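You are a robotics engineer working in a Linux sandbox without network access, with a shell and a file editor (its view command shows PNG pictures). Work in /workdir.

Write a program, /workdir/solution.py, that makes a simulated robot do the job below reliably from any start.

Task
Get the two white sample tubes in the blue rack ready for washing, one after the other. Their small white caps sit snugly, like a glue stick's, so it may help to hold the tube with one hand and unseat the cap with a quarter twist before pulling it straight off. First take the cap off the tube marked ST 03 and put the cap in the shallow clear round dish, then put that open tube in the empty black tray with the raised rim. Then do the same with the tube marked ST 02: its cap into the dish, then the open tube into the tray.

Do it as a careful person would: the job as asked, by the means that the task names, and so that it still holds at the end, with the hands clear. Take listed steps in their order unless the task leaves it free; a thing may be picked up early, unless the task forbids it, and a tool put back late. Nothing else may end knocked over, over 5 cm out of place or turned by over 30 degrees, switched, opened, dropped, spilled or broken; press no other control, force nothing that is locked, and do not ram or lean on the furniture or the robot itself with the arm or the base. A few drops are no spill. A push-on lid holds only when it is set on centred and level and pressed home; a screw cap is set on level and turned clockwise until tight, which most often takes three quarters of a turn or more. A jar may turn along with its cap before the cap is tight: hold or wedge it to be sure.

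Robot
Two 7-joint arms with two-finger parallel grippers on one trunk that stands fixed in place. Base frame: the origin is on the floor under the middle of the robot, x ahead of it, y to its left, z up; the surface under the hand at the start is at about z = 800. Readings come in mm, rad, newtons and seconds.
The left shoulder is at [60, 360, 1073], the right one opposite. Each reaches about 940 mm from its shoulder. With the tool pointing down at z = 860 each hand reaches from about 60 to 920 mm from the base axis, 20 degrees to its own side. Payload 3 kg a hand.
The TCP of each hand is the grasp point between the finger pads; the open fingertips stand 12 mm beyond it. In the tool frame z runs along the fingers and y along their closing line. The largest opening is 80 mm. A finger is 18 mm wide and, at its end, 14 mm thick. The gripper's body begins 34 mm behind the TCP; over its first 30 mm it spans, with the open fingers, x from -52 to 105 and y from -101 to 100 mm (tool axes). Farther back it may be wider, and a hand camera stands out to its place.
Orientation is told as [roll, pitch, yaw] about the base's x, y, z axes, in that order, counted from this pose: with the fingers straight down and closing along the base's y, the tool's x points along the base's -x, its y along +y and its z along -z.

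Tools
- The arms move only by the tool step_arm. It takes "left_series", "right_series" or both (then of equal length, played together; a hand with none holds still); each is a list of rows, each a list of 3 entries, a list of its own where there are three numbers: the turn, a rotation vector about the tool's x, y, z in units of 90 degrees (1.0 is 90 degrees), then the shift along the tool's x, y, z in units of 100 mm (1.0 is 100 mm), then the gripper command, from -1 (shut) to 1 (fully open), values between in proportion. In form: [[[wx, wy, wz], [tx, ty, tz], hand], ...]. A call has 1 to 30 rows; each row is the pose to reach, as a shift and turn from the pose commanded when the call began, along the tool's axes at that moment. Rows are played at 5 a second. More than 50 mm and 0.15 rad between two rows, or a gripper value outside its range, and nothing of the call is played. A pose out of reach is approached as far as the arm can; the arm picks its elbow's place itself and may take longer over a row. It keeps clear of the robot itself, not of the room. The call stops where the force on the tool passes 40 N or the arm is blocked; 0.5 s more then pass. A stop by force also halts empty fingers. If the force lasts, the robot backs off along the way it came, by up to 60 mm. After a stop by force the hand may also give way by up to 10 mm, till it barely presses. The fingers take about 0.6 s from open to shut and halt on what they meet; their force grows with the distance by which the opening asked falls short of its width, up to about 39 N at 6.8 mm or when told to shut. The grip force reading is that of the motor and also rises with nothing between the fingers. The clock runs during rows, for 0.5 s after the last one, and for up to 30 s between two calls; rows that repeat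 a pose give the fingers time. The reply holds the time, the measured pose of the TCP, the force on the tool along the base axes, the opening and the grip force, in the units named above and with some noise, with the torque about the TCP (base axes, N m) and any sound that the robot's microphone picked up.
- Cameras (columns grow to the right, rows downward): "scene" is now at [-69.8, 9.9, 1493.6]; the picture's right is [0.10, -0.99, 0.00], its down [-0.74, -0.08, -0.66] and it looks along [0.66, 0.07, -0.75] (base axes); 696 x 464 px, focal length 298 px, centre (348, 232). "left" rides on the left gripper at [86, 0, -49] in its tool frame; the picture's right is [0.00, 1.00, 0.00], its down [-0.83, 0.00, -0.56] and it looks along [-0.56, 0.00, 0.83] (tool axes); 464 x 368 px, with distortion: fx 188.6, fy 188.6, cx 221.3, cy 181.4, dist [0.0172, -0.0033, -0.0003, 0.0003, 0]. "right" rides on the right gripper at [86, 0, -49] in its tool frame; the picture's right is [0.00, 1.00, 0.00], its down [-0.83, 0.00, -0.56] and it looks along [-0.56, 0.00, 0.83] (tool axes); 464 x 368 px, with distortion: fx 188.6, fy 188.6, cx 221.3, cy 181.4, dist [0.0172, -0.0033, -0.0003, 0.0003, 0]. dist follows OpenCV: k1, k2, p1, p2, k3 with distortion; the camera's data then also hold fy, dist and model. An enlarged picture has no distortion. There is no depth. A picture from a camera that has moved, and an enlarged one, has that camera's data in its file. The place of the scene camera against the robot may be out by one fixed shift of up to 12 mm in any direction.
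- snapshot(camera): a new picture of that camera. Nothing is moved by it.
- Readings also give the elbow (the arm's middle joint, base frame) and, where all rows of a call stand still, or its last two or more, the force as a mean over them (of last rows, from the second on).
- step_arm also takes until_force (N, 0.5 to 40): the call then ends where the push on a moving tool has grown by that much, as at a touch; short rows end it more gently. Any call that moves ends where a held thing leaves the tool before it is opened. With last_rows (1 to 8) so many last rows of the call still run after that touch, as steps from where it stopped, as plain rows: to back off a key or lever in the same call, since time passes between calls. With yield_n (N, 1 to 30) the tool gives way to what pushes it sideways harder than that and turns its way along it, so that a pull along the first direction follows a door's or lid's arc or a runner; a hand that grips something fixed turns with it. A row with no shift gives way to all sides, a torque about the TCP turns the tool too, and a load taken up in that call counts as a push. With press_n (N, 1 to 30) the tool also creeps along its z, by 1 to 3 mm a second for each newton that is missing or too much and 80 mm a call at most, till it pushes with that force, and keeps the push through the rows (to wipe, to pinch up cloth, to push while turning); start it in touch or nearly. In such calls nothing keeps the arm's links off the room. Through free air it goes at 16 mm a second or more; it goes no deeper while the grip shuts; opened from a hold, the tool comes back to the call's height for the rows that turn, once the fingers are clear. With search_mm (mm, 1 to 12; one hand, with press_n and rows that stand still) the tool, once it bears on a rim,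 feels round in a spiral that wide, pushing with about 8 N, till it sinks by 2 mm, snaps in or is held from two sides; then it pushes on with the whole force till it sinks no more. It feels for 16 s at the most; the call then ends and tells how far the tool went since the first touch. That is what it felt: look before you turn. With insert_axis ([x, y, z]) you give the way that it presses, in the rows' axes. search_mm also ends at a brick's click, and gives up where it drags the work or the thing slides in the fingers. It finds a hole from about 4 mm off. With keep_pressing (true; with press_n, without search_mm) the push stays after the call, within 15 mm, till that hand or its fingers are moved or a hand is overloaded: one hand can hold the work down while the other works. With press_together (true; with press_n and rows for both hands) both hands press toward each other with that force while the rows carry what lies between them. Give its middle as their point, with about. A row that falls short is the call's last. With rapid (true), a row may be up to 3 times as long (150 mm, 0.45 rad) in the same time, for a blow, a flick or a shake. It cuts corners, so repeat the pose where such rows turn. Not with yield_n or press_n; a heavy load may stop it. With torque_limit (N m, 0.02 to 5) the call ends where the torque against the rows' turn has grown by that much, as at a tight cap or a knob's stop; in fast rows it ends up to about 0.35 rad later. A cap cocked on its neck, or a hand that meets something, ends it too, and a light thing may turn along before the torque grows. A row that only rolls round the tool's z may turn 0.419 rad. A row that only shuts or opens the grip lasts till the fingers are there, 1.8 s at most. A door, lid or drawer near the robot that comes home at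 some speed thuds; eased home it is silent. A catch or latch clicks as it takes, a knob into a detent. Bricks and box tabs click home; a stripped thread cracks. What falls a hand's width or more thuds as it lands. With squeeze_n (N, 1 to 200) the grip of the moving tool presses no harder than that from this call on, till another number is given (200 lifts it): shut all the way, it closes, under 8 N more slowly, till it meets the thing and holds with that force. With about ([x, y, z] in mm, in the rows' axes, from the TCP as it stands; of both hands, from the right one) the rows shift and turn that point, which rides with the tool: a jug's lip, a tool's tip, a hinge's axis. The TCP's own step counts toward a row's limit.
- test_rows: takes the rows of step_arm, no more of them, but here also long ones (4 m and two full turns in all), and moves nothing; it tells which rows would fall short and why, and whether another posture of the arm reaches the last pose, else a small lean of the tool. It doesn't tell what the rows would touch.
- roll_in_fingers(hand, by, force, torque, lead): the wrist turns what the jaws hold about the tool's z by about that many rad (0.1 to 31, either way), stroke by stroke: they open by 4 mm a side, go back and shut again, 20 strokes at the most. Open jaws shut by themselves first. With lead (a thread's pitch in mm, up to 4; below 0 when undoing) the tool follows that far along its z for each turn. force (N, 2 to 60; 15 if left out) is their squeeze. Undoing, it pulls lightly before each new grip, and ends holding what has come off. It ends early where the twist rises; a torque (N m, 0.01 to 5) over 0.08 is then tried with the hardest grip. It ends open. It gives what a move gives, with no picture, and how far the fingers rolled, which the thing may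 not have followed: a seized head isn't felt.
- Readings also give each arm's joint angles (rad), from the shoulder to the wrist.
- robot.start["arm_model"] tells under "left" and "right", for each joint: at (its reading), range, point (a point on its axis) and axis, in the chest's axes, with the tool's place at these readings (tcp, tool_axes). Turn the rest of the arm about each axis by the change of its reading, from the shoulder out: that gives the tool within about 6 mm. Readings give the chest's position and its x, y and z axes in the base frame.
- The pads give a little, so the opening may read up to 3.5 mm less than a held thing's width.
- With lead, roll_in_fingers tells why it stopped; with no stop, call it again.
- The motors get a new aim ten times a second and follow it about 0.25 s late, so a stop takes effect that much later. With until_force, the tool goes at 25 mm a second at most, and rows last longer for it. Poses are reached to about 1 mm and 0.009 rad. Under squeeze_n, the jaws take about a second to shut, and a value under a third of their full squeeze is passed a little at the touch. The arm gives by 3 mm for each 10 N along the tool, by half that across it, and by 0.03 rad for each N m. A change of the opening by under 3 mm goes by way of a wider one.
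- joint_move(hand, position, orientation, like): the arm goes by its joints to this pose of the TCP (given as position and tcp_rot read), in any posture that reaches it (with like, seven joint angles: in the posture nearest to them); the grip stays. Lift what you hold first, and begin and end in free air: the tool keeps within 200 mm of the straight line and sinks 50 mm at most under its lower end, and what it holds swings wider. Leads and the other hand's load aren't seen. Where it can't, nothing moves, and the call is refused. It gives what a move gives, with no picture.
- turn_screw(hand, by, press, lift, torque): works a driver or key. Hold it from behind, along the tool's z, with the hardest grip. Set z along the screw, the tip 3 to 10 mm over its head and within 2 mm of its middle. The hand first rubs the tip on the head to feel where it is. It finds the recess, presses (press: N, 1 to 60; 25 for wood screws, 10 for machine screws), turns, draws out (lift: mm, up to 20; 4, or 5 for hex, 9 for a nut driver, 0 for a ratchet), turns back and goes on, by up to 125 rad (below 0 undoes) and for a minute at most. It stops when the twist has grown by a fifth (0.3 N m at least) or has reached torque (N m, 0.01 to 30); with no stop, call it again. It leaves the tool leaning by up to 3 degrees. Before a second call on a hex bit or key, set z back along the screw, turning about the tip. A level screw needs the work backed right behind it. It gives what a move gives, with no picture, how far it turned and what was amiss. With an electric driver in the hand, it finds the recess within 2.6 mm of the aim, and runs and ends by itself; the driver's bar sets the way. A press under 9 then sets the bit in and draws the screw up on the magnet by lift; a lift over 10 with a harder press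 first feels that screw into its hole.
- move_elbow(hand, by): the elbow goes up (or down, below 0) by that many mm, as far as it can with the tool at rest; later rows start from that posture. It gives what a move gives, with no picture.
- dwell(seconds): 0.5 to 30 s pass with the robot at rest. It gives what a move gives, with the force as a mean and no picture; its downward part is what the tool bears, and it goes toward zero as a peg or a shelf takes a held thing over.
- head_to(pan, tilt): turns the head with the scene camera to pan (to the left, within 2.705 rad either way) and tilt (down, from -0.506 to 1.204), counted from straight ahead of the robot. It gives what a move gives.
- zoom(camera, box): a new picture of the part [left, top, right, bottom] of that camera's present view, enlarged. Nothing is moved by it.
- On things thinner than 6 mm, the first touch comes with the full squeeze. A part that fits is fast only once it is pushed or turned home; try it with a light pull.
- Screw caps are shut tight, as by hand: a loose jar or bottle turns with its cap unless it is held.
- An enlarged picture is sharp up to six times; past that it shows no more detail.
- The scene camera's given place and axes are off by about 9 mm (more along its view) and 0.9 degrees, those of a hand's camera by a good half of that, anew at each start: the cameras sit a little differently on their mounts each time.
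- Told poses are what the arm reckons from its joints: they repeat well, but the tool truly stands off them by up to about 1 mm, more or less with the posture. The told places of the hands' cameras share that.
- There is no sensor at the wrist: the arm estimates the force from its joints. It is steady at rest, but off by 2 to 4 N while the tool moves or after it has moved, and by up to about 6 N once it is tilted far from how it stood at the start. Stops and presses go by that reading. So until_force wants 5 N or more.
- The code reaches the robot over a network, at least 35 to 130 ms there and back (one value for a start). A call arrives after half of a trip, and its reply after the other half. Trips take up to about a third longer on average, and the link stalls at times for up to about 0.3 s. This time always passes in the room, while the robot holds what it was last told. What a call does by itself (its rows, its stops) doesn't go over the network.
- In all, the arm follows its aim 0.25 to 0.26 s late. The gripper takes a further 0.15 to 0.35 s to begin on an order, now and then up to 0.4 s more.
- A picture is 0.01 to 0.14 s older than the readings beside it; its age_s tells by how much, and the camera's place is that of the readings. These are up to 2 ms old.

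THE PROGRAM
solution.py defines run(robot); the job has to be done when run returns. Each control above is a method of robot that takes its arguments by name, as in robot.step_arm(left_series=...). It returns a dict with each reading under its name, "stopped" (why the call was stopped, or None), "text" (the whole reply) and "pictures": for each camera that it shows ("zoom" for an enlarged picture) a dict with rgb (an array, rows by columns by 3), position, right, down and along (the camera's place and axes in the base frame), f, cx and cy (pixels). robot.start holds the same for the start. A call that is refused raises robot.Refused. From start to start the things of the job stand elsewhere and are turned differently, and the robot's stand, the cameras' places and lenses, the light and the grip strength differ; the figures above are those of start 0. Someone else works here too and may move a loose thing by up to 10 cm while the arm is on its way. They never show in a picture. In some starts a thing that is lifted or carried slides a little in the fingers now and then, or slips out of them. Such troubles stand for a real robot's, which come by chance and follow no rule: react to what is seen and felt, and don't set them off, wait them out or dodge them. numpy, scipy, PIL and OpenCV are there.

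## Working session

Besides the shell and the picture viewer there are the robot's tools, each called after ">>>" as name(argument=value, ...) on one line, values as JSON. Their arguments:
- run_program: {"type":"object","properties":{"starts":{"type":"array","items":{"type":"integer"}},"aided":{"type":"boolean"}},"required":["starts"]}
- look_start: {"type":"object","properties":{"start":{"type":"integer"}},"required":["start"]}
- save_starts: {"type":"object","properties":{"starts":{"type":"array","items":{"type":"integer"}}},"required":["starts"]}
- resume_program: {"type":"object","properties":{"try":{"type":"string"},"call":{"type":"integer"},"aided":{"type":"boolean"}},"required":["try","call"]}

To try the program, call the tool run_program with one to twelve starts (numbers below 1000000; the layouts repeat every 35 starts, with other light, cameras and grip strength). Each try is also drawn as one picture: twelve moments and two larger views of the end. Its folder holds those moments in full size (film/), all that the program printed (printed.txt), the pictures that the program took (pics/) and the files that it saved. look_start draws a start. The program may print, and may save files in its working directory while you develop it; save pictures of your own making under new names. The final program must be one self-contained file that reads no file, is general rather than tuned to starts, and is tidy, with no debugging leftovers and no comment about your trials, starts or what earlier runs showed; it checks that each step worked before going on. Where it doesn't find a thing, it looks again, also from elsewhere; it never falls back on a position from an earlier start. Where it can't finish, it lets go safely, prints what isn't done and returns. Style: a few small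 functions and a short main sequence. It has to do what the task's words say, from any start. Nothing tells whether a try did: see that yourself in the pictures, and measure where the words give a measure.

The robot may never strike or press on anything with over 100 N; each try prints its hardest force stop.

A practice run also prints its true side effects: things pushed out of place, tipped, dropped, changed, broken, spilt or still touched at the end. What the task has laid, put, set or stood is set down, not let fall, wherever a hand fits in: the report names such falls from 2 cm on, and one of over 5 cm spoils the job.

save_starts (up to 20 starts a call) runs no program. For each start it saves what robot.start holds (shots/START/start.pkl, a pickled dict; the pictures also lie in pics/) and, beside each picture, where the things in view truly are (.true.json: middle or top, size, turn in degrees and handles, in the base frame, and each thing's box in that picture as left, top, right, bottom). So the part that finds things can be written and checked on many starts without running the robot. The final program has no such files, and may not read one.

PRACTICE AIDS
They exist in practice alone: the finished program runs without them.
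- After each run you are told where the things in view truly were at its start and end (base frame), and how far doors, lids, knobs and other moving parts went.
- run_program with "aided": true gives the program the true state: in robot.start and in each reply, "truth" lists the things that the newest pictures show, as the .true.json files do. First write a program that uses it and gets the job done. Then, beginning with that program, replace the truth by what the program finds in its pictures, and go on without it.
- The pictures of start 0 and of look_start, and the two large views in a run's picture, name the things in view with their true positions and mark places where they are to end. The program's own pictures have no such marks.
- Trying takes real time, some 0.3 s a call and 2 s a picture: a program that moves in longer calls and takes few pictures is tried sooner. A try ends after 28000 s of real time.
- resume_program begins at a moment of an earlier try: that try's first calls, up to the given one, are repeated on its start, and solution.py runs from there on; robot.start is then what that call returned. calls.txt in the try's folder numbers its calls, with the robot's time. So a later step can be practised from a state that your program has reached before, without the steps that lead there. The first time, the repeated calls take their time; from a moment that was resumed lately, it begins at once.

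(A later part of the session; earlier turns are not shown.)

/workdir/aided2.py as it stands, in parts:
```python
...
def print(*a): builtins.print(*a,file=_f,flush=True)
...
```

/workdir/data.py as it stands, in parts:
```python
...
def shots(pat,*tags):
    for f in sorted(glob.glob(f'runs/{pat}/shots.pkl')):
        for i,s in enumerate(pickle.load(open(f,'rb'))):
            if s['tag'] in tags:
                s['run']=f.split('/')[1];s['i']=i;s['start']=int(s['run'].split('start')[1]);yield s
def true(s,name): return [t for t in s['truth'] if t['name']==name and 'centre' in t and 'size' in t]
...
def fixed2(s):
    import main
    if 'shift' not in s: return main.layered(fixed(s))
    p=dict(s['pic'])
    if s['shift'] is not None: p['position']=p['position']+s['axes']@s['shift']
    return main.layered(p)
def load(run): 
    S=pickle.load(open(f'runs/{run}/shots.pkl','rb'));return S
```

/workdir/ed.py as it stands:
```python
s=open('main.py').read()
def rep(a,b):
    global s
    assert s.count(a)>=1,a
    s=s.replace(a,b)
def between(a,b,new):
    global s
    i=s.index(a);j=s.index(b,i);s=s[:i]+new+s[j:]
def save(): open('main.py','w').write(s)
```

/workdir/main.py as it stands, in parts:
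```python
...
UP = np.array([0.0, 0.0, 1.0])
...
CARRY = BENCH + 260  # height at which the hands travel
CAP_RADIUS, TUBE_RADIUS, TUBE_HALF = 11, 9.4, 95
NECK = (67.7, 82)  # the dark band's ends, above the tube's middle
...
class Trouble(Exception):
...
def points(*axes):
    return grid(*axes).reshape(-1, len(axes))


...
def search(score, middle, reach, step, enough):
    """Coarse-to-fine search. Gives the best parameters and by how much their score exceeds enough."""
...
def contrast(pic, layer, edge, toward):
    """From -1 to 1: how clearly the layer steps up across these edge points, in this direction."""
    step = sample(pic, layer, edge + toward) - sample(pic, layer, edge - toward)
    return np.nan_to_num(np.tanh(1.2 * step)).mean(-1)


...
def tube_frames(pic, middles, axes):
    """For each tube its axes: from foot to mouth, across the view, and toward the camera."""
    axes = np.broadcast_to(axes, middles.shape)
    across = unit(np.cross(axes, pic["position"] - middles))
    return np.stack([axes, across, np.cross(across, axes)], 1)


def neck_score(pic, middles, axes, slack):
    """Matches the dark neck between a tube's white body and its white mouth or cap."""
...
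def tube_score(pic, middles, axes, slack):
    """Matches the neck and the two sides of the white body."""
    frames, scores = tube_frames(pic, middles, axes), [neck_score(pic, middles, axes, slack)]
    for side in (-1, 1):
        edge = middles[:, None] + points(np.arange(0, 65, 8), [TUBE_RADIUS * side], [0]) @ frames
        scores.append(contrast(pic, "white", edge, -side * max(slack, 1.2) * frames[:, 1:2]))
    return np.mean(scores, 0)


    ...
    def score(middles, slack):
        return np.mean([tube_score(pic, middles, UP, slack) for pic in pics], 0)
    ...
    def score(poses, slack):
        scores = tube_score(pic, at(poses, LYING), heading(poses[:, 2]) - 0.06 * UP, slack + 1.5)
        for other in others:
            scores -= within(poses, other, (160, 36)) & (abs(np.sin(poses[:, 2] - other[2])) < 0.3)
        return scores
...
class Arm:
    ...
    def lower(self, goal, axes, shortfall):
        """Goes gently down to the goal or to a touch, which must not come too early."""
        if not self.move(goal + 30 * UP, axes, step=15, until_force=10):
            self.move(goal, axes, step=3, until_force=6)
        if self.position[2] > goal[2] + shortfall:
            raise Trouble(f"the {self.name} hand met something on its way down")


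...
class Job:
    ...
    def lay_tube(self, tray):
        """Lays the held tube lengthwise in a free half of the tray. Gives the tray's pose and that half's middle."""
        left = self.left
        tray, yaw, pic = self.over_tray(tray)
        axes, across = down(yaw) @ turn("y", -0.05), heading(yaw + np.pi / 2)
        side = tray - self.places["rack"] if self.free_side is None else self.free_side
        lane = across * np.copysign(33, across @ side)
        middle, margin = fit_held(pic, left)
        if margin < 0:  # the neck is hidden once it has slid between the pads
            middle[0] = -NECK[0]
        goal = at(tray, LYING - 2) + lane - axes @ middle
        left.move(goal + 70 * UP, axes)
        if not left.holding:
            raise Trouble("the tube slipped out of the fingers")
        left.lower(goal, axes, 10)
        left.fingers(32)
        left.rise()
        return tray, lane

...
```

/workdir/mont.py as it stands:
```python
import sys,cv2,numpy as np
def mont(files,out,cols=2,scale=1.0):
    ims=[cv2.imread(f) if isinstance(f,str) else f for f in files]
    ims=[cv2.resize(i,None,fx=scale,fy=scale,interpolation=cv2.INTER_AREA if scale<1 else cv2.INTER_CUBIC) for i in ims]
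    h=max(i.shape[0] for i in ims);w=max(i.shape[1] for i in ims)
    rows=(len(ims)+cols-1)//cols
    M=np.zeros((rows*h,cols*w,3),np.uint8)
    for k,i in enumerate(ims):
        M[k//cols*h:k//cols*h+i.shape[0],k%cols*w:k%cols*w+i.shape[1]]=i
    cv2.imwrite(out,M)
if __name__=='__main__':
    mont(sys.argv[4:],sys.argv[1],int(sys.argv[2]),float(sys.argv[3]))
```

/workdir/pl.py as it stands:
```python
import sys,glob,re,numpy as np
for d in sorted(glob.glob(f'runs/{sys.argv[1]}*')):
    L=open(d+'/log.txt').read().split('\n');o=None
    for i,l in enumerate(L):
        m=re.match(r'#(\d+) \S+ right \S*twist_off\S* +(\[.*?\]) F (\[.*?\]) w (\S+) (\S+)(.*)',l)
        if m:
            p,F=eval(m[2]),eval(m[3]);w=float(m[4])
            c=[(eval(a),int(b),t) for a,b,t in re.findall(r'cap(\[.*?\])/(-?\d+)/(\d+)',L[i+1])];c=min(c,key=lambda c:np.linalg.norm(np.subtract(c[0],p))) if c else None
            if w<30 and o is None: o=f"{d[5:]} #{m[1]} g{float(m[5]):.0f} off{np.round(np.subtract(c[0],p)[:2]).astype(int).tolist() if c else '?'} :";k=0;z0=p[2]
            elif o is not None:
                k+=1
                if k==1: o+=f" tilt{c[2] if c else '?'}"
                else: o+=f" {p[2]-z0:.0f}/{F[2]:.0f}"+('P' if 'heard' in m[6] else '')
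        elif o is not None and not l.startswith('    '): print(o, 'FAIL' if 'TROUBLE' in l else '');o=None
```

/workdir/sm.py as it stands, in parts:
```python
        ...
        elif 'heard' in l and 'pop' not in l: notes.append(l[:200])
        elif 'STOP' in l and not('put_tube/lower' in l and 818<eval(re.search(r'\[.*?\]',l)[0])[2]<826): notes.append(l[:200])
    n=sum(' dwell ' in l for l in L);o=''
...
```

>>> run_program(starts=[48,49,50,51,53,54], aided=true)

```text
start 48: the program ran to its end; ended at 260 s after 216 calls; force stops 0; side effects: none; picture: runs/027_start48/film.png
truly, at the start (base frame, mm): sample tube middle [684.0, -114.0, 903.0], turned -105.0 degrees; petri dish middle [512.0, -37.0, 807.0], turned -63.0 degrees; black tube tray top [472.0, 215.0, 802.0], turned 53.0 degrees; sample tube middle [684.0, -48.0, 903.0], turned -80.0 degrees; tube cap middle [684.0, -114.0, 995.0], turned -105.0 degrees; tube cap middle [684.0, -48.0, 995.0], turned -80.0 degrees; crust crumb middle [669.0, 337.0, 804.0], turned -37.0 degrees; crust crumb middle [734.0, 348.0, 804.0], turned 28.0 degrees; crust crumb middle [704.0, 421.0, 804.0], turned 0.0 degrees; black tube tray middle [472.0, 215.0, 812.0], turned 53.0 degrees
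truly, at the end (base frame, mm): sample tube middle [492.0, 238.0, 817.0], turned 54.0 degrees; petri dish middle [516.0, -38.0, 807.0], turned -69.0 degrees; black tube tray top [472.0, 215.0, 802.0], turned 53.0 degrees; sample tube middle [450.0, 189.0, 817.0], turned 51.0 degrees; black tube tray middle [472.0, 215.0, 812.0], turned 53.0 degrees; crust crumb middle [655.0, 309.0, 804.0], turned -71.0 degrees; crust crumb middle [669.0, 337.0, 804.0], turned -37.0 degrees; crust crumb middle [704.0, 421.0, 804.0], turned 0.0 degrees; crust crumb middle [707.0, 465.0, 804.0], turned -38.0 degrees
truly, parts that move: tester power switch turns from 0 (shut) to 18 (open) degrees: -0 at the start, -0 to -0 on the way, -0 at the end; green test button slides from 0 (shut) to 4 (open) mm: -0 at the start, -0 to -0 on the way, -0 at the end; tester lid turns from 0 (shut) to 100 (open) degrees: -0 at the start, -0 to -0 on the way, -0 at the end; vent valve turns from 0 (shut) to 90 (open) degrees: 0 at the start, 0 to 0 on the way, 0 at the end

start 49: the program ran to its end; ended at 242 s after 211 calls; force stops 0; side effects: none; picture: runs/027_start49/film.png
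truly, at the start (base frame, mm): sample tube middle [634.0, -114.0, 903.0], turned -105.0 degrees; petri dish middle [696.0, -238.0, 807.0], turned -161.0 degrees; black tube tray top [423.0, 411.0, 802.0], turned 99.0 degrees; sample tube middle [634.0, -48.0, 903.0], turned -80.0 degrees; tube cap middle [634.0, -114.0, 995.0], turned -105.0 degrees; tube cap middle [634.0, -48.0, 995.0], turned -80.0 degrees; crust crumb middle [619.0, 337.0, 804.0], turned -37.0 degrees; crust crumb middle [605.0, 309.0, 804.0], turned -71.0 degrees; tester power switch middle [836.0, -253.0, 891.0], turned to -0.0 degrees (shut 0.0, open 18.0); crust crumb middle [684.0, 348.0, 804.0], turned 28.0 degrees; crust crumb middle [657.0, 465.0, 804.0], turned -38.0 degrees; black tube tray middle [423.0, 411.0, 812.0], turned 99.0 degrees; green test button middle [838.0, -410.0, 890.0], slid to -0.0 (shut 0.0, open 4.0); blue tube rack middle [630.0, -15.0, 819.0], turned -90.0 degrees; flat pebble middle [829.0, 389.0, 808.0], turned -107.0 degrees
truly, at the end (base frame, mm): sample tube middle [418.0, 443.0, 817.0], turned -81.0 degrees; petri dish middle [696.0, -239.0, 807.0], turned -161.0 degrees; black tube tray top [423.0, 411.0, 802.0], turned 99.0 degrees; sample tube middle [426.0, 379.0, 817.0], turned -84.0 degrees; black tube tray middle [423.0, 411.0, 812.0], turned 99.0 degrees; grey rock core middle [645.0, -451.0, 809.0], turned -90.0 degrees
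truly, parts that move: tester power switch turns from 0 (shut) to 18 (open) degrees: -0 at the start, -0 to -0 on the way, -0 at the end; green test button slides from 0 (shut) to 4 (open) mm: -0 at the start, -0 to -0 on the way, -0 at the end; tester lid turns from 0 (shut) to 100 (open) degrees: -0 at the start, -0 to -0 on the way, -0 at the end; vent valve turns from 0 (shut) to 90 (open) degrees: 0 at the start, 0 to 0 on the way, 0 at the end

start 50: the program ran to its end; ended at 244 s after 220 calls; force stops 0; side effects: none; picture: runs/027_start50/film.png
truly, at the start (base frame, mm): sample tube middle [734.0, -164.0, 903.0], turned -105.0 degrees; petri dish middle [583.0, -291.0, 807.0], turned 21.0 degrees; black tube tray top [510.0, 249.0, 802.0], turned 40.0 degrees; sample tube middle [734.0, -98.0, 903.0], turned -80.0 degrees; tube cap middle [734.0, -164.0, 995.0], turned -105.0 degrees; tube cap middle [734.0, -98.0, 995.0], turned -80.0 degrees; black tube tray middle [510.0, 249.0, 812.0], turned 40.0 degrees
truly, at the end (base frame, mm): sample tube middle [545.0, 270.0, 817.0], turned 42.0 degrees; petri dish middle [583.0, -292.0, 807.0], turned 21.0 degrees; black tube tray top [510.0, 249.0, 802.0], turned 40.0 degrees; sample tube middle [486.0, 227.0, 817.0], turned 38.0 degrees; black tube tray middle [510.0, 249.0, 812.0], turned 40.0 degrees; tube cap middle [571.0, -292.0, 812.0], turned -135.0 degrees; tube cap middle [599.0, -288.0, 812.0], turned -90.0 degrees
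truly, parts that move: tester power switch turns from 0 (shut) to 18 (open) degrees: -0 at the start, -0 to -0 on the way, -0 at the end; green test button slides from 0 (shut) to 4 (open) mm: -0 at the start, -0 to -0 on the way, -0 at the end; tester lid turns from 0 (shut) to 100 (open) degrees: -0 at the start, -0 to -0 on the way, -0 at the end; vent valve turns from 0 (shut) to 90 (open) degrees: 0 at the start, 0 to 0 on the way, 0 at the end

start 51: the program ran to its end; ended at 264 s after 217 calls; force stops 0; side effects: none; picture: runs/027_start51/film.png
truly, at the start (base frame, mm): sample tube middle [684.0, -164.0, 903.0], turned -105.0 degrees; petri dish middle [729.0, -335.0, 807.0], turned -176.0 degrees; black tube tray top [459.0, 148.0, 802.0], turned 79.0 degrees; sample tube middle [684.0, -98.0, 903.0], turned -80.0 degrees; tube cap middle [684.0, -98.0, 995.0], turned -80.0 degrees; tube cap middle [684.0, -164.0, 995.0], turned -105.0 degrees; crust crumb middle [655.0, 259.0, 804.0], turned -71.0 degrees; crust crumb middle [669.0, 287.0, 804.0], turned -37.0 degrees; crust crumb middle [734.0, 298.0, 804.0], turned 28.0 degrees; crust crumb middle [704.0, 371.0, 804.0], turned 0.0 degrees; blue tube rack middle [680.0, -65.0, 819.0], turned -90.0 degrees; black tube tray middle [459.0, 148.0, 812.0], turned 79.0 degrees
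truly, at the end (base frame, mm): sample tube middle [461.0, 187.0, 817.0], turned -98.0 degrees; petri dish middle [730.0, -333.0, 807.0], turned -175.0 degrees; black tube tray top [459.0, 148.0, 802.0], turned 79.0 degrees; sample tube middle [448.0, 115.0, 817.0], turned -102.0 degrees
truly, parts that move: tester power switch turns from 0 (shut) to 18 (open) degrees: -0 at the start, -0 to -0 on the way, -0 at the end; green test button slides from 0 (shut) to 4 (open) mm: -0 at the start, -0 to -0 on the way, -0 at the end; tester lid turns from 0 (shut) to 100 (open) degrees: -0 at the start, -0 to -0 on the way, -0 at the end; vent valve turns from 0 (shut) to 90 (open) degrees: 0 at the start, 0 to 0 on the way, 0 at the end

start 53: the program ran to its end; ended at 253 s after 195 calls; force stops 0; side effects: none; picture: runs/027_start53/film.png
truly, at the start (base frame, mm): sample tube middle [734.0, -114.0, 903.0], turned -105.0 degrees; petri dish middle [471.0, -368.0, 807.0], turned 12.0 degrees; black tube tray top [508.0, 372.0, 802.0], turned -102.0 degrees; sample tube middle [734.0, -48.0, 903.0], turned -80.0 degrees; tube cap middle [734.0, -114.0, 995.0], turned -105.0 degrees; tube cap middle [734.0, -48.0, 995.0], turned -80.0 degrees; black tube tray middle [508.0, 372.0, 812.0], turned -102.0 degrees
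truly, at the end (base frame, mm): sample tube middle [468.0, 379.0, 836.0], turned 1.0 degrees; petri dish middle [471.0, -368.0, 807.0], turned 12.0 degrees; sample tube middle [735.0, -48.0, 903.0], turned -80.0 degrees; black tube tray middle [509.0, 374.0, 812.0], turned -102.0 degrees; tube cap middle [460.0, -367.0, 812.0], turned -138.0 degrees
truly, parts that move: tester power switch turns from 0 (shut) to 18 (open) degrees: -0 at the start, -0 to -0 on the way, -0 at the end; green test button slides from 0 (shut) to 4 (open) mm: -0 at the start, -0 to -0 on the way, -0 at the end; tester lid turns from 0 (shut) to 100 (open) degrees: -0 at the start, -0 to -0 on the way, -0 at the end
Stopped: the left hand met something on its way down. Not done: put ST 03 in the tray; take the cap off ST 02; put the cap of ST 02 in the dish; put ST 02 in the tray

start 54: the program ran to its end; ended at 245 s after 220 calls; force stops 0; side effects: none; picture: runs/027_start54/film.png
truly, at the start (base frame, mm): sample tube middle [734.0, -214.0, 903.0], turned -105.0 degrees; petri dish middle [578.0, -338.0, 807.0], turned 16.0 degrees; black tube tray top [536.0, 74.0, 802.0], turned 11.0 degrees; sample tube middle [734.0, -148.0, 903.0], turned -80.0 degrees; tube cap middle [734.0, -148.0, 995.0], turned -80.0 degrees; tube cap middle [734.0, -214.0, 995.0], turned -105.0 degrees; black tube tray middle [536.0, 74.0, 812.0], turned 11.0 degrees; crust crumb middle [784.0, 248.0, 804.0], turned 28.0 degrees; blue tube rack middle [730.0, -115.0, 819.0], turned -90.0 degrees
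truly, at the end (base frame, mm): sample tube middle [504.0, 67.0, 817.0], turned 12.0 degrees; petri dish middle [578.0, -337.0, 807.0], turned 16.0 degrees; black tube tray top [536.0, 74.0, 802.0], turned 11.0 degrees; sample tube middle [568.0, 81.0, 817.0], turned 10.0 degrees; tube cap middle [569.0, -334.0, 812.0], turned -134.0 degrees; tube cap middle [595.0, -333.0, 812.0], turned -90.0 degrees
truly, parts that move: tester power switch turns from 0 (shut) to 18 (open) degrees: -0 at the start, -0 to -0 on the way, -0 at the end; green test button slides from 0 (shut) to 4 (open) mm: -0 at the start, -0 to -0 on the way, -0 at the end; tester lid turns from 0 (shut) to 100 (open) degrees: -0 at the start, -0 to -0 on the way, -0 at the end; vent valve turns from 0 (shut) to 90 (open) degrees: 0 at the start, 0 to 0 on the way, 0 at the end
```

```bash
cd /workdir; python sm.py 027 | cut -c1-200; python pl.py 027 | awk '{printf "%s %s%s %s n%d; ", $3,$4,$5,$7,NF-7}'
```

```text
== 027_start48 g 23.6  tubes [30, -2]z817 [-34, 2]z817 caps r9z812t0 r25z812t0 moved rack8 dish4 tray0  
      #130 140.6 left put_tube/lay_tube/lower  [485.5, 244.2, 821.0] F [0.5, 0.9, -0.4] w 17.8 23.4 q[0.1,0.2,0.1,2.6,-0.0,0.3,-0.4] STOP stopped in row 10 (left hand): the force on the tool changed b
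      #212 252.8 left put_tube/lay_tube/lower  [442.5, 195.6, 822.7] F [0.7, 1.8, 1.4] w 17.0 23.9 q[0.2,0.2,0.2,2.7,-0.0,0.2,-0.2] STOP stopped in row 10 (left hand): the force on the tool changed by
== 027_start49 g 39.7  tubes [32, 0]z817 [-32, 2]z817 caps r9z813t0 r20z813t0 moved rack6 dish1 tray0  
      #127 130.8 left put_tube/lay_tube/lower  [428.8, 445.3, 820.6] F [1.7, 1.0, -0.9] w 16.8 40.2 q[0.1,0.1,-0.3,2.7,0.1,0.3,-3.3] STOP stopped in row 10 (left hand): the force on the tool changed b
      #207 235.5 left put_tube/lay_tube/lower  [437.1, 380.3, 822.2] F [-0.2, -0.2, -0.6] w 16.8 39.8 q[0.2,0.1,-0.2,2.8,0.1,0.3,-3.1] STOP stopped in row 11 (left hand): the force on the tool changed
== 027_start50 g 22.9  tubes [40, -6]z817 [-33, -1]z817 caps r12z812t0 r16z812t0 moved rack6 dish1 tray0  
      #132 131.6 left put_tube/lay_tube/lower  [511.6, 298.3, 818.0] F [0.7, 0.3, 1.0] w 16.4 23.4 q[0.1,0.3,0.0,2.6,0.1,0.3,-0.9] STOP stopped in row 10 (left hand): the force on the tool changed by 
      #216 237.6 left put_tube/lay_tube/lower  [477.7, 237.3, 821.5] F [-0.7, -0.6, 0.4] w 16.9 22.8 q[0.2,0.2,0.1,2.6,0.1,0.2,-0.7] STOP stopped in row 11 (left hand): the force on the tool changed b
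== 027_start51 g 33.8  tubes [39, 5]z817 [-34, 5]z817 caps r10z813t0 r19z813t0 moved rack8 dish2 tray0  
      #132 146.4 left put_tube/lay_tube/lower  [469.5, 179.0, 820.8] F [-0.5, -0.1, 0.7] w 17.3 34.3 q[0.4,0.2,-0.0,2.5,0.0,0.4,-2.9] STOP stopped in row 11 (left hand): the force on the tool changed 
      #213 257.0 left put_tube/lay_tube/lower  [461.1, 112.8, 821.8] F [0.6, 0.1, 1.6] w 16.8 34.0 q[0.5,0.3,0.0,2.5,0.0,0.5,-2.8] STOP stopped in row 10 (left hand): the force on the tool changed by 
== 027_start53 g 30.8  tubes [4, -41]z836 [366, 309]z903 caps r415z995t0 r11z812t0 moved rack0 dish0 tray2  Stopped: the left hand met something on its way down. Not done: put ST 03 in the tray; take 
      #123 123.8 left over_tray/swing_over/jump joint_move [577.3, 301.6, 1069.1] F [0.3, 1.8, 1.5] w 0.0 24.3 q[0.4,0.0,-0.2,2.0,-0.4,1.3,-1.0] STOP stopped (left hand): the held thing left the tool;
      #123 TROUBLE stopped (left hand): the held thing left the tool; the commanded pose is now the measured one
      #158 178.8 left put_tube/lay_tube/lower  [452.6, 416.4, 825.2] F [0.1, -0.5, 1.2] w 17.2 30.6 q[-0.2,0.1,0.0,2.8,0.1,0.2,-0.4] STOP stopped in row 9 (left hand): the force on the tool changed by
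      #158 TROUBLE the left hand met something on its way down
      #168 195.4 left put_tube/lay_tube/lower  [452.5, 415.7, 825.2] F [0.8, 0.6, 0.9] w 17.2 30.7 q[-0.2,0.1,0.0,2.8,0.1,0.2,-0.4] STOP stopped in row 9 (left hand): the force on the tool changed by 
      #168 TROUBLE the left hand met something on its way down
      #178 211.9 left put_tube/lay_tube/lower  [451.1, 418.0, 825.0] F [0.5, 0.4, -0.2] w 17.2 31.2 q[-0.2,0.1,0.0,2.8,0.1,0.2,-0.4] STOP stopped in row 8 (left hand): the force on the tool changed by
      #178 TROUBLE the left hand met something on its way down
      #188 228.4 left put_tube/lay_tube/lower  [451.2, 417.8, 825.1] F [0.5, 1.4, 0.2] w 17.0 30.5 q[-0.2,0.1,0.0,2.8,0.1,0.2,-0.4] STOP stopped in row 8 (left hand): the force on the tool changed by 
      #188 TROUBLE the left hand met something on its way down
      #192 248.4 left finish/lower  [468.9, 398.9, 832.1] F [0.1, -1.3, 1.1] w 17.0 31.1 q[-0.1,0.1,-0.0,2.7,0.0,0.3,-1.6] STOP stopped in row 7 (left hand): the force on the tool changed by as much a
== 027_start54 g 21.6  tubes [-33, -1]z817 [33, 1]z817 caps r9z812t0 r17z812t0 moved rack5 dish1 tray0  
      #134 135.7 left put_tube/lay_tube/lower  [503.0, 78.0, 823.3] F [0.2, -1.1, 0.4] w 17.1 21.9 q[0.5,0.4,0.0,2.3,0.1,0.4,-0.9] STOP stopped in row 10 (left hand): the force on the tool changed by 
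      #216 238.3 left put_tube/lay_tube/lower  [558.4, 127.3, 819.0] F [-0.3, 0.1, -1.1] w 16.2 22.3 q[0.4,0.4,-0.0,2.2,0.1,0.5,-1.0] STOP stopped in row 11 (left hand): the force on the tool changed 
g24 off[3,2] tilt4 n10; g23 off[3,1] tilt3 n8; g40 off[2,2] tilt3 n7; g40 off[2,2] tilt2 n6; g23 off[2,2] tilt3 n11; g23 off[2,2] tilt3 n10; g34 off[1,1] tilt3 n8; g34 off[0,1] tilt2 n5; g32 off[2,1] tilt3 n8; g22 off[2,1] tilt3 n12; g22 off[1,1] tilt2 n6; 
```

```bash
cd /workdir && sed -i "s#'put_tube/lower' in l and 818<#'lay_tube/lower' in l and 817<#" sm.py && cat > t15.py <<'E'
from data import *
import main,sys
from main import *
def cases(pat):
    out=[]
    for f in sorted(glob.glob(f'runs/{pat}/shots.pkl')):
        S=[s for s in pickle.load(open(f,'rb')) if s['path'][-2:]==['inspect','views_of']]
        for a,b in zip(S[::2],S[1::2]):
            T=[np.array(t['centre'],float) for t in true(b,'sample tube') if t['tilt']<2]
            if T:
                t=min(T,key=lambda t:np.linalg.norm(t-b['pos']-[85,20,0]))
                if np.linalg.norm((t-b['pos']-[85,20,0])[:2])<15: out.append((f.split('/')[1],0,[fixed2(a),fixed2(b)],t))
    return out
C=cases(sys.argv[1])
def ev(name,score,verbose=False):
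    E=[];Q=[];R={}
    for run,i,P,t in C:
        m,q=search(lambda m,s:np.mean([score(p,m,s) for p in P],0),t+[1.3,-1,0],(8,8,4),(4,4,4),0)
        E.append(m-t);Q.append(q);R.setdefault(run,[]).append(m-t)
    if verbose:
        for r in R: print(r,np.mean(R[r],0).round(1),np.std(R[r],0).round(1))
    E=np.array(E);print(name,'mean',E.mean(0).round(2),'sd',E.std(0).round(2),'max',abs(E).max(0).round(1),'q',np.round([min(Q),np.mean(Q)],2))
ev('cur',lambda p,m,s:tube_score(p,m,UP,s),True)
for r in (9,9.7,10):
    main.TUBE_RADIUS=r;ev(r,lambda p,m,s:tube_score(p,m,UP,s))
E
python t15.py '027*'; grep -h -A1 "PIC.*face_rack " runs/027*/log.txt | grep FIT | awk '{printf "%s ", $NF}'; grep -h -A1 "PIC.*face_rack " runs/027_start54/log.txt | head -2 | cut -c1-250
```

```text
027_start48 [-2.4  0.8  0.7] [0.6 0.4 0.3]
027_start49 [-1.6 -0.2  0.6] [0.3 0.7 0.3]
027_start50 [-0.3 -0.   0.8] [1.2 0.3 0.3]
027_start51 [-1.9 -0.8  0.2] [0.4 0.3 0.3]
027_start53 [-2.1  0.9  0.7] [0.5 0.2 0.2]
027_start54 [-1.7  0.3  0.5] [0.9 0.4 0.2]
cur mean [-1.63  0.1   0.57] sd [1.02 0.71 0.34] max [3.2 1.2 1.2] q [0.56 0.64]
9 mean [-0.47 -0.43  0.32] sd [2.08 0.88 0.59] max [3.5 2.2 1.8] q [0.58 0.63]
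9.7 mean [-1.38  0.15  0.5 ] sd [0.91 0.63 0.39] max [3.  1.2 1.2] q [0.54 0.64]
10 mean [-0.7   0.19  0.33] sd [1.19 0.59 0.39] max [2.8 1.2 1.2] q [0.54 0.64]
0.27 0.27 0.26 0.35 0.34 0.24 0.25 0.24 0.33 0.33 0.24 0.24 0.24 0.31 0.32 0.24 0.24 0.24 0.33 0.33 0.26 0.25 0.25 0.34 0.29 0.29 0.28 0.38 0.37 #29 PIC 12 left read_labels/face_rack tube[734,-214,903]/-105/0 dish[578,-338,807]/16/0 tube[734,-148,903]/-80/0 cap[734,-148,995]/-80/0 cap[734,-214,995]/-105/0 rack[730,-115,819]/-90/0 tray[536,74,812]/11/0
   FIT fit_rack [728.5, -117.25, -1.57] 0.29
```

```bash
cd /workdir && sed -i '/^ev(.cur/,$d' t15.py && cat >> t15.py <<'E'
def ts(pic,middles,slack,r,gap,w=1):
    frames, scores = tube_frames(pic, middles, UP), [w*neck_score(pic, middles, UP, slack)]
    for side in (-1, 1):
        edge = middles[:, None] + points(np.arange(0, 65, 8), [r * side], [0]) @ frames
        scores.append(contrast(pic, "white", edge, -side * max(slack, gap) * frames[:, 1:2]))
    return np.mean(scores, 0)
for gap in(.5,.8):
  for r in (9.3,9.5,9.7):
    ev((gap,r),lambda p,m,s:ts(p,m,s,r,gap))
E
python t15.py '027*'
```

```text
(0.5, 9.3) mean [-0.84  0.04  0.38] sd [0.89 0.69 0.3 ] max [2.  1.5 1. ] q [0.5  0.56]
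(0.5, 9.5) mean [-0.73  0.18  0.37] sd [0.81 0.67 0.33] max [2.  1.2 1. ] q [0.51 0.58]
(0.5, 9.7) mean [-0.63  0.34  0.39] sd [0.75 0.63 0.33] max [2.3 1.2 1. ] q [0.49 0.59]
(0.8, 9.3) mean [-1.1   0.1   0.47] sd [1.03 0.7  0.31] max [2.3 1.5 1.2] q [0.55 0.61]
(0.8, 9.5) mean [-1.04  0.17  0.48] sd [0.76 0.65 0.34] max [2.2 1.5 1. ] q [0.53 0.62]
(0.8, 9.7) mean [-0.86  0.25  0.42] sd [0.76 0.59 0.37] max [2.  1.2 1. ] q [0.52 0.62]
```

```bash
cd /workdir && python - <<'E'
from ed import *
rep("max(slack, 1.2)","max(slack, 0.5)");rep("11, 9.4, 95","11, 9.6, 95")
rep("left.lower(goal, axes, 10)","left.lower(goal, axes, 17)")
save()
E
cat main.py dev.py > solution.py; cp main.py main_v4.py
```

```text
(no output)
```

>>> run_program(starts=[53,57,58,59,70,71,72,73,74,75,76,77], aided=true)

```text
start 53: the program ran to its end; ended at 251 s after 216 calls; force stops 0; side effects: none; picture: runs/028_start53/film.png
truly, at the start (base frame, mm): sample tube middle [734.0, -114.0, 903.0], turned -105.0 degrees; petri dish middle [471.0, -368.0, 807.0], turned 12.0 degrees; black tube tray top [508.0, 372.0, 802.0], turned -102.0 degrees; sample tube middle [734.0, -48.0, 903.0], turned -80.0 degrees; tube cap middle [734.0, -114.0, 995.0], turned -105.0 degrees; tube cap middle [734.0, -48.0, 995.0], turned -80.0 degrees; black tube tray middle [508.0, 372.0, 812.0], turned -102.0 degrees
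truly, at the end (base frame, mm): sample tube middle [516.0, 404.0, 817.0], turned 80.0 degrees; petri dish middle [471.0, -367.0, 807.0], turned 12.0 degrees; black tube tray top [508.0, 372.0, 802.0], turned -102.0 degrees; sample tube middle [505.0, 346.0, 817.0], turned 74.0 degrees; black tube tray middle [508.0, 372.0, 812.0], turned -102.0 degrees; tube cap middle [487.0, -365.0, 812.0], turned -90.0 degrees; tube cap middle [460.0, -365.0, 812.0], turned -135.0 degrees
truly, parts that move: tester power switch turns from 0 (shut) to 18 (open) degrees: -0 at the start, -0 to -0 on the way, -0 at the end; green test button slides from 0 (shut) to 4 (open) mm: -0 at the start, -0 to -0 on the way, -0 at the end; tester lid turns from 0 (shut) to 100 (open) degrees: -0 at the start, -0 to -0 on the way, -0 at the end

start 57: the program ran to its end; ended at 243 s after 215 calls; force stops 0; side effects: none; picture: runs/028_start57/film.png
truly, at the start (base frame, mm): sample tube middle [734.0, -114.0, 903.0], turned -105.0 degrees; petri dish middle [599.0, -318.0, 807.0], turned -19.0 degrees; black tube tray top [523.0, 241.0, 802.0], turned 13.0 degrees; sample tube middle [734.0, -48.0, 903.0], turned -80.0 degrees; tube cap middle [734.0, -114.0, 995.0], turned -105.0 degrees; tube cap middle [734.0, -48.0, 995.0], turned -80.0 degrees; black tube tray middle [523.0, 241.0, 812.0], turned 13.0 degrees; crust crumb middle [719.0, 337.0, 804.0], turned -37.0 degrees; crust crumb middle [784.0, 348.0, 804.0], turned 28.0 degrees
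truly, at the end (base frame, mm): sample tube middle [493.0, 234.0, 817.0], turned 13.0 degrees; petri dish middle [600.0, -317.0, 807.0], turned -18.0 degrees; black tube tray top [523.0, 241.0, 802.0], turned 13.0 degrees; sample tube middle [557.0, 248.0, 817.0], turned 12.0 degrees; black tube tray middle [523.0, 241.0, 812.0], turned 13.0 degrees; tube cap middle [590.0, -314.0, 812.0], turned -130.0 degrees; tube cap middle [620.0, -315.0, 812.0], turned -91.0 degrees
truly, parts that move: tester power switch turns from 0 (shut) to 18 (open) degrees: -0 at the start, -0 to -0 on the way, -0 at the end; green test button slides from 0 (shut) to 4 (open) mm: -0 at the start, -0 to -0 on the way, -0 at the end; vent valve turns from 0 (shut) to 90 (open) degrees: 0 at the start, 0 to 0 on the way, 0 at the end; tester lid turns from 0 (shut) to 100 (open) degrees: -0 at the start, -0 to -0 on the way, -0 at the end

start 58: the program ran to its end; ended at 245 s after 213 calls; force stops 0; side effects: none; picture: runs/028_start58/film.png
truly, at the start (base frame, mm): sample tube middle [734.0, -164.0, 903.0], turned -105.0 degrees; petri dish middle [478.0, -237.0, 807.0], turned -120.0 degrees; black tube tray top [522.0, 254.0, 802.0], turned -133.0 degrees; sample tube middle [734.0, -98.0, 903.0], turned -80.0 degrees; tube cap middle [734.0, -164.0, 995.0], turned -105.0 degrees; tube cap middle [734.0, -98.0, 995.0], turned -80.0 degrees; black tube tray middle [522.0, 254.0, 812.0], turned -133.0 degrees; blue tube rack middle [730.0, -65.0, 819.0], turned -90.0 degrees; crust crumb middle [719.0, 287.0, 804.0], turned -37.0 degrees
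truly, at the end (base frame, mm): sample tube middle [542.0, 272.0, 817.0], turned 49.0 degrees; petri dish middle [478.0, -237.0, 807.0], turned -120.0 degrees; black tube tray top [522.0, 254.0, 802.0], turned -133.0 degrees; sample tube middle [501.0, 227.0, 817.0], turned 47.0 degrees; black tube tray middle [522.0, 254.0, 812.0], turned -133.0 degrees; tube cap middle [466.0, -236.0, 812.0], turned -136.0 degrees; tube cap middle [493.0, -234.0, 812.0], turned -92.0 degrees
truly, parts that move: tester power switch turns from 0 (shut) to 18 (open) degrees: -0 at the start, -0 to -0 on the way, -0 at the end; green test button slides from 0 (shut) to 4 (open) mm: -0 at the start, -0 to -0 on the way, -0 at the end; tester lid turns from 0 (shut) to 100 (open) degrees: -0 at the start, -0 to -0 on the way, -0 at the end

start 59: the program ran to its end; ended at 236 s after 209 calls; force stops 0; side effects: none; picture: runs/028_start59/film.png
truly, at the start (base frame, mm): sample tube middle [634.0, -164.0, 903.0], turned -105.0 degrees; petri dish middle [385.0, -401.0, 807.0], turned 131.0 degrees; black tube tray top [424.0, 190.0, 802.0], turned -150.0 degrees; sample tube middle [634.0, -98.0, 903.0], turned -80.0 degrees; tube cap middle [634.0, -164.0, 995.0], turned -105.0 degrees; tube cap middle [634.0, -98.0, 995.0], turned -80.0 degrees; grey rock core middle [645.0, -501.0, 809.0], turned -90.0 degrees; tester power switch middle [836.0, -303.0, 891.0], turned to -0.0 degrees (shut 0.0, open 18.0); green test button middle [838.0, -460.0, 890.0], slid to -0.0 (shut 0.0, open 4.0); brown rock core middle [645.0, -541.0, 809.0], turned -90.0 degrees; white core tray middle [645.0, -540.0, 806.0], turned -90.0 degrees; vent valve middle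 [838.0, -530.0, 902.0], turned to 0.0 degrees (shut 0.0, open 90.0); cream rock core middle [645.0, -581.0, 809.0], turned -90.0 degrees; tester lid middle [950.0, -420.0, 945.0], turned to -0.0 degrees (shut 0.0, open 100.0); black tube tray middle [424.0, 190.0, 812.0], turned -150.0 degrees; vacuum seal tester middle [900.0, -420.0, 868.0], turned -90.0 degrees
truly, at the end (base frame, mm): sample tube middle [394.0, 169.0, 817.0], turned 30.0 degrees; petri dish middle [385.0, -401.0, 807.0], turned 131.0 degrees; black tube tray top [424.0, 190.0, 802.0], turned -150.0 degrees; sample tube middle [457.0, 205.0, 817.0], turned 28.0 degrees; tube cap middle [401.0, -398.0, 812.0], turned -90.0 degrees; tube cap middle [374.0, -397.0, 812.0], turned -135.0 degrees; crust crumb middle [654.0, 371.0, 804.0], turned 0.0 degrees; crust crumb middle [619.0, 287.0, 804.0], turned -37.0 degrees; crust crumb middle [657.0, 415.0, 804.0], turned -38.0 degrees; crust crumb middle [605.0, 259.0, 804.0], turned -71.0 degrees; black tube tray middle [424.0, 190.0, 812.0], turned -150.0 degrees; crust crumb middle [684.0, 298.0, 804.0], turned 28.0 degrees; crust crumb middle [664.0, 262.0, 803.0], turned 82.0 degrees
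truly, parts that move: tester power switch turns from 0 (shut) to 18 (open) degrees: -0 at the start, -0 to -0 on the way, -0 at the end; green test button slides from 0 (shut) to 4 (open) mm: -0 at the start, -0 to -0 on the way, -0 at the end; vent valve turns from 0 (shut) to 90 (open) degrees: 0 at the start, 0 to 0 on the way, 0 at the end; tester lid turns from 0 (shut) to 100 (open) degrees: -0 at the start, -0 to -0 on the way, -0 at the end

start 70: the program ran to its end; ended at 238 s after 209 calls; force stops 0; side effects: none; picture: runs/028_start70/film.png
truly, at the start (base frame, mm): sample tube middle [684.0, -164.0, 903.0], turned -105.0 degrees; petri dish middle [529.0, -448.0, 807.0], turned 149.0 degrees; black tube tray top [469.0, 239.0, 802.0], turned 25.0 degrees; sample tube middle [684.0, -98.0, 903.0], turned -80.0 degrees; tube cap middle [684.0, -164.0, 995.0], turned -105.0 degrees; tube cap middle [684.0, -98.0, 995.0], turned -80.0 degrees; crust crumb middle [655.0, 259.0, 804.0], turned -71.0 degrees; crust crumb middle [669.0, 287.0, 804.0], turned -37.0 degrees; crust crumb middle [734.0, 298.0, 804.0], turned 28.0 degrees; crust crumb middle [704.0, 371.0, 804.0], turned 0.0 degrees; black tube tray middle [469.0, 239.0, 812.0], turned 25.0 degrees; crust crumb middle [707.0, 415.0, 804.0], turned -38.0 degrees; flat pebble middle [879.0, 339.0, 808.0], turned -107.0 degrees; blue tube rack middle [680.0, -65.0, 819.0], turned -90.0 degrees; tester power switch middle [886.0, -303.0, 891.0], turned to -0.0 degrees (shut 0.0, open 18.0)
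truly, at the end (base frame, mm): sample tube middle [440.0, 224.0, 817.0], turned 25.0 degrees; petri dish middle [530.0, -449.0, 807.0], turned 148.0 degrees; black tube tray top [469.0, 239.0, 802.0], turned 25.0 degrees; sample tube middle [500.0, 252.0, 817.0], turned 22.0 degrees; black tube tray middle [469.0, 239.0, 812.0], turned 25.0 degrees; tube cap middle [522.0, -445.0, 812.0], turned -134.0 degrees; tube cap middle [547.0, -449.0, 812.0], turned -92.0 degrees; crust crumb middle [669.0, 287.0, 804.0], turned -37.0 degrees; crust crumb middle [655.0, 259.0, 804.0], turned -71.0 degrees; crust crumb middle [704.0, 371.0, 804.0], turned 0.0 degrees; crust crumb middle [707.0, 415.0, 804.0], turned -38.0 degrees
truly, parts that move: tester power switch turns from 0 (shut) to 18 (open) degrees: -0 at the start, -0 to -0 on the way, -0 at the end; green test button slides from 0 (shut) to 4 (open) mm: -0 at the start, -0 to -0 on the way, -0 at the end; tester lid turns from 0 (shut) to 100 (open) degrees: -0 at the start, -0 to -0 on the way, -0 at the end; vent valve turns from 0 (shut) to 90 (open) degrees: 0 at the start, 0 to 0 on the way, 0 at the end; bench scale tare button slides from 0 (shut) to 2 (open) mm: -0 at the start, -0 to -0 on the way, -0 at the end

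start 71: the program ran to its end; ended at 222 s after 174 calls; force stops 0; side effects: none; picture: runs/028_start71/film.png
truly, at the start (base frame, mm): sample tube middle [734.0, -164.0, 903.0], turned -105.0 degrees; petri dish middle [629.0, -284.0, 807.0], turned 114.0 degrees; black tube tray top [509.0, 359.0, 802.0], turned -111.0 degrees; sample tube middle [734.0, -98.0, 903.0], turned -80.0 degrees; tube cap middle [734.0, -164.0, 995.0], turned -105.0 degrees; tube cap middle [734.0, -98.0, 995.0], turned -80.0 degrees; black tube tray middle [509.0, 359.0, 812.0], turned -111.0 degrees
truly, at the end (base frame, mm): sample tube middle [470.0, 390.0, 829.0], turned 3.0 degrees; petri dish middle [629.0, -284.0, 807.0], turned 114.0 degrees; black tube tray top [508.0, 357.0, 802.0], turned -111.0 degrees; sample tube middle [736.0, -100.0, 903.0], turned -80.0 degrees; black tube tray middle [508.0, 357.0, 812.0], turned -111.0 degrees; tube cap middle [619.0, -284.0, 812.0], turned -133.0 degrees
truly, parts that move: tester power switch turns from 0 (shut) to 18 (open) degrees: -0 at the start, -0 to -0 on the way, -0 at the end; green test button slides from 0 (shut) to 4 (open) mm: -0 at the start, -0 to -0 on the way, -0 at the end; tester lid turns from 0 (shut) to 100 (open) degrees: -0 at the start, -0 to -0 on the way, -0 at the end; vent valve turns from 0 (shut) to 90 (open) degrees: 0 at the start, 0 to 0 on the way, 0 at the end
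Stopped: the left hand met something on its way down. Not done: put ST 03 in the tray; take the cap off ST 02; put the cap of ST 02 in the dish; put ST 02 in the tray

start 72: the program ran to its end; ended at 242 s after 217 calls; force stops 0; side effects: none; picture: runs/028_start72/film.png
truly, at the start (base frame, mm): sample tube middle [734.0, -164.0, 903.0], turned -105.0 degrees; petri dish middle [498.0, -226.0, 807.0], turned 131.0 degrees; black tube tray top [530.0, 60.0, 802.0], turned 152.0 degrees; sample tube middle [734.0, -98.0, 903.0], turned -80.0 degrees; tube cap middle [734.0, -164.0, 995.0], turned -105.0 degrees; tube cap middle [734.0, -98.0, 995.0], turned -80.0 degrees; black tube tray middle [530.0, 60.0, 812.0], turned 152.0 degrees
truly, at the end (base frame, mm): sample tube middle [499.0, 77.0, 817.0], turned -29.0 degrees; petri dish middle [498.0, -228.0, 807.0], turned 131.0 degrees; black tube tray top [530.0, 60.0, 802.0], turned 152.0 degrees; sample tube middle [566.0, 41.0, 817.0], turned -30.0 degrees; tube cap middle [482.0, -225.0, 812.0], turned -138.0 degrees; tube cap middle [513.0, -225.0, 812.0], turned -114.0 degrees
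truly, parts that move: tester power switch turns from 0 (shut) to 18 (open) degrees: -0 at the start, -0 to -0 on the way, -0 at the end; green test button slides from 0 (shut) to 4 (open) mm: -0 at the start, -0 to -0 on the way, -0 at the end; tester lid turns from 0 (shut) to 100 (open) degrees: -0 at the start, -0 to -0 on the way, -0 at the end

start 73: the program ran to its end; ended at 234 s after 210 calls; force stops 0; side effects: none; picture: runs/028_start73/film.png
truly, at the start (base frame, mm): sample tube middle [634.0, -164.0, 903.0], turned -105.0 degrees; petri dish middle [445.0, -443.0, 807.0], turned 46.0 degrees; black tube tray top [439.0, 408.0, 802.0], turned 161.0 degrees; sample tube middle [634.0, -98.0, 903.0], turned -80.0 degrees; tube cap middle [634.0, -164.0, 995.0], turned -105.0 degrees; tube cap middle [634.0, -98.0, 995.0], turned -80.0 degrees; crust crumb middle [619.0, 287.0, 804.0], turned -37.0 degrees; crust crumb middle [684.0, 298.0, 804.0], turned 28.0 degrees; crust crumb middle [654.0, 371.0, 804.0], turned 0.0 degrees; tester power switch middle [836.0, -303.0, 891.0], turned to -0.0 degrees (shut 0.0, open 18.0); crust crumb middle [657.0, 415.0, 804.0], turned -38.0 degrees; black tube tray middle [439.0, 408.0, 812.0], turned 161.0 degrees; blue tube rack middle [630.0, -65.0, 819.0], turned -90.0 degrees; grey rock core middle [645.0, -501.0, 809.0], turned -90.0 degrees; green test button middle [838.0, -460.0, 890.0], slid to -0.0 (shut 0.0, open 4.0); flat pebble middle [829.0, 340.0, 808.0], turned -107.0 degrees
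truly, at the end (base frame, mm): sample tube middle [413.0, 415.0, 817.0], turned -18.0 degrees; petri dish middle [446.0, -444.0, 807.0], turned 45.0 degrees; black tube tray top [439.0, 408.0, 802.0], turned 161.0 degrees; sample tube middle [474.0, 394.0, 817.0], turned -20.0 degrees; black tube tray middle [439.0, 408.0, 812.0], turned 161.0 degrees; tube cap middle [462.0, -440.0, 812.0], turned -90.0 degrees; tube cap middle [436.0, -442.0, 812.0], turned -136.0 degrees; crust crumb middle [654.0, 371.0, 804.0], turned 0.0 degrees; crust crumb middle [619.0, 287.0, 804.0], turned -37.0 degrees; crust crumb middle [657.0, 415.0, 804.0], turned -38.0 degrees; crust crumb middle [605.0, 259.0, 804.0], turned -71.0 degrees; crust crumb middle [694.0, 455.0, 803.0], turned -38.0 degrees; crust crumb middle [684.0, 298.0, 804.0], turned 28.0 degrees; crust crumb middle [664.0, 262.0, 803.0], turned 82.0 degrees
truly, parts that move: tester power switch turns from 0 (shut) to 18 (open) degrees: -0 at the start, -0 to -0 on the way, -0 at the end; green test button slides from 0 (shut) to 4 (open) mm: -0 at the start, -0 to -0 on the way, -0 at the end; tester lid turns from 0 (shut) to 100 (open) degrees: -0 at the start, -0 to -0 on the way, -0 at the end; vent valve turns from 0 (shut) to 90 (open) degrees: 0 at the start, 0 to 0 on the way, 0 at the end

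start 74: the program ran to its end; ended at 256 s after 224 calls; force stops 0; side effects: none; picture: runs/028_start74/film.png
truly, at the start (base frame, mm): sample tube middle [634.0, -164.0, 903.0], turned -105.0 degrees; petri dish middle [363.0, -413.0, 807.0], turned -27.0 degrees; black tube tray top [391.0, 301.0, 802.0], turned 7.0 degrees; sample tube middle [634.0, -98.0, 903.0], turned -80.0 degrees; tube cap middle [634.0, -164.0, 995.0], turned -105.0 degrees; tube cap middle [634.0, -98.0, 995.0], turned -80.0 degrees; crust crumb middle [619.0, 287.0, 804.0], turned -37.0 degrees; blue tube rack middle [630.0, -65.0, 819.0], turned -90.0 degrees; crust crumb middle [684.0, 298.0, 804.0], turned 28.0 degrees
truly, at the end (base frame, mm): sample tube middle [353.0, 294.0, 817.0], turned 8.0 degrees; petri dish middle [363.0, -413.0, 807.0], turned -27.0 degrees; black tube tray top [391.0, 301.0, 802.0], turned 7.0 degrees; sample tube middle [425.0, 306.0, 817.0], turned 5.0 degrees; black tube tray middle [391.0, 301.0, 812.0], turned 7.0 degrees; tube cap middle [376.0, -417.0, 812.0], turned -90.0 degrees; crust crumb middle [654.0, 371.0, 804.0], turned 0.0 degrees; crust crumb middle [619.0, 287.0, 804.0], turned -37.0 degrees; crust crumb middle [657.0, 415.0, 804.0], turned -38.0 degrees; crust crumb middle [605.0, 259.0, 804.0], turned -71.0 degrees; tube cap middle [349.0, -409.0, 812.0], turned -136.0 degrees; crust crumb middle [694.0, 454.0, 803.0], turned -38.0 degrees; crust crumb middle [684.0, 298.0, 804.0], turned 28.0 degrees; crust crumb middle [664.0, 262.0, 803.0], turned 82.0 degrees
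truly, parts that move: tester power switch turns from 0 (shut) to 18 (open) degrees: -0 at the start, -0 to -0 on the way, -0 at the end; green test button slides from 0 (shut) to 4 (open) mm: -0 at the start, -0 to -0 on the way, -0 at the end; tester lid turns from 0 (shut) to 100 (open) degrees: -0 at the start, -0 to -0 on the way, -0 at the end; vent valve turns from 0 (shut) to 90 (open) degrees: 0 at the start, 0 to 0 on the way, 0 at the end

start 75: the program ran to its end; ended at 292 s after 249 calls; force stops 1, the hardest at 40 N; side effects: none; picture: runs/028_start75/film.png
truly, at the start (base frame, mm): sample tube middle [684.0, -214.0, 903.0], turned -105.0 degrees; petri dish middle [693.0, -343.0, 807.0], turned -116.0 degrees; black tube tray top [498.0, -14.0, 802.0], turned 9.0 degrees; sample tube middle [684.0, -148.0, 903.0], turned -80.0 degrees; tube cap middle [684.0, -214.0, 995.0], turned -105.0 degrees; tube cap middle [684.0, -148.0, 995.0], turned -80.0 degrees; black tube tray middle [498.0, -14.0, 812.0], turned 9.0 degrees
truly, at the end (base frame, mm): sample tube middle [460.0, -20.0, 817.0], turned 8.0 degrees; petri dish middle [693.0, -342.0, 807.0], turned -116.0 degrees; black tube tray top [498.0, -14.0, 802.0], turned 9.0 degrees; sample tube middle [537.0, -9.0, 817.0], turned 2.0 degrees
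truly, parts that move: tester power switch turns from 0 (shut) to 18 (open) degrees: -0 at the start, -0 to -0 on the way, -0 at the end; green test button slides from 0 (shut) to 4 (open) mm: -0 at the start, -0 to -0 on the way, -0 at the end; tester lid turns from 0 (shut) to 100 (open) degrees: -0 at the start, -0 to -0 on the way, -0 at the end; vent valve turns from 0 (shut) to 90 (open) degrees: 0 at the start, 0 to 0 on the way, 0 at the end

start 76: the program ran to its end; ended at 233 s after 211 calls; force stops 0; side effects: none; picture: runs/028_start76/film.png
truly, at the start (base frame, mm): sample tube middle [684.0, -164.0, 903.0], turned -105.0 degrees; petri dish middle [698.0, -279.0, 807.0], turned 154.0 degrees; black tube tray top [528.0, 46.0, 802.0], turned -178.0 degrees; sample tube middle [684.0, -98.0, 903.0], turned -80.0 degrees; tube cap middle [684.0, -164.0, 995.0], turned -105.0 degrees; tube cap middle [684.0, -98.0, 995.0], turned -80.0 degrees; black tube tray middle [528.0, 46.0, 812.0], turned -178.0 degrees; grey rock core middle [695.0, -501.0, 809.0], turned -90.0 degrees; brown rock core middle [695.0, -541.0, 809.0], turned -90.0 degrees; tester power switch middle [886.0, -303.0, 891.0], turned to -0.0 degrees (shut 0.0, open 18.0)
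truly, at the end (base frame, mm): sample tube middle [497.0, 46.0, 817.0], turned 3.0 degrees; petri dish middle [700.0, -279.0, 807.0], turned 156.0 degrees; black tube tray top [528.0, 46.0, 802.0], turned -178.0 degrees; sample tube middle [555.0, 49.0, 817.0], turned 2.0 degrees
truly, parts that move: tester power switch turns from 0 (shut) to 18 (open) degrees: -0 at the start, -0 to -0 on the way, -0 at the end; green test button slides from 0 (shut) to 4 (open) mm: -0 at the start, -0 to -0 on the way, -0 at the end; tester lid turns from 0 (shut) to 100 (open) degrees: -0 at the start, -0 to -0 on the way, -0 at the end; vent valve turns from 0 (shut) to 90 (open) degrees: 0 at the start, 0 to 0 on the way, 0 at the end

start 77: the program ran to its end; ended at 244 s after 216 calls; force stops 0; side effects: none; picture: runs/028_start77/film.png
truly, at the start (base frame, mm): sample tube middle [684.0, -164.0, 903.0], turned -105.0 degrees; petri dish middle [458.0, -186.0, 807.0], turned 21.0 degrees; black tube tray top [485.0, 113.0, 802.0], turned 0.0 degrees; sample tube middle [684.0, -98.0, 903.0], turned -80.0 degrees; tube cap middle [684.0, -164.0, 995.0], turned -105.0 degrees; tube cap middle [684.0, -98.0, 995.0], turned -80.0 degrees; crust crumb middle [669.0, 287.0, 804.0], turned -37.0 degrees; crust crumb middle [734.0, 298.0, 804.0], turned 28.0 degrees; black tube tray middle [485.0, 113.0, 812.0], turned 0.0 degrees; crust crumb middle [704.0, 371.0, 804.0], turned 0.0 degrees
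truly, at the end (base frame, mm): sample tube middle [453.0, 112.0, 817.0], turned -1.0 degrees; petri dish middle [458.0, -186.0, 807.0], turned 21.0 degrees; black tube tray top [485.0, 113.0, 802.0], turned 0.0 degrees; sample tube middle [524.0, 115.0, 817.0], turned -2.0 degrees
truly, parts that move: tester power switch turns from 0 (shut) to 18 (open) degrees: -0 at the start, -0 to -0 on the way, -0 at the end; green test button slides from 0 (shut) to 4 (open) mm: -0 at the start, -0 to -0 on the way, -0 at the end; tester lid turns from 0 (shut) to 100 (open) degrees: -0 at the start, -0 to -0 on the way, -0 at the end
```

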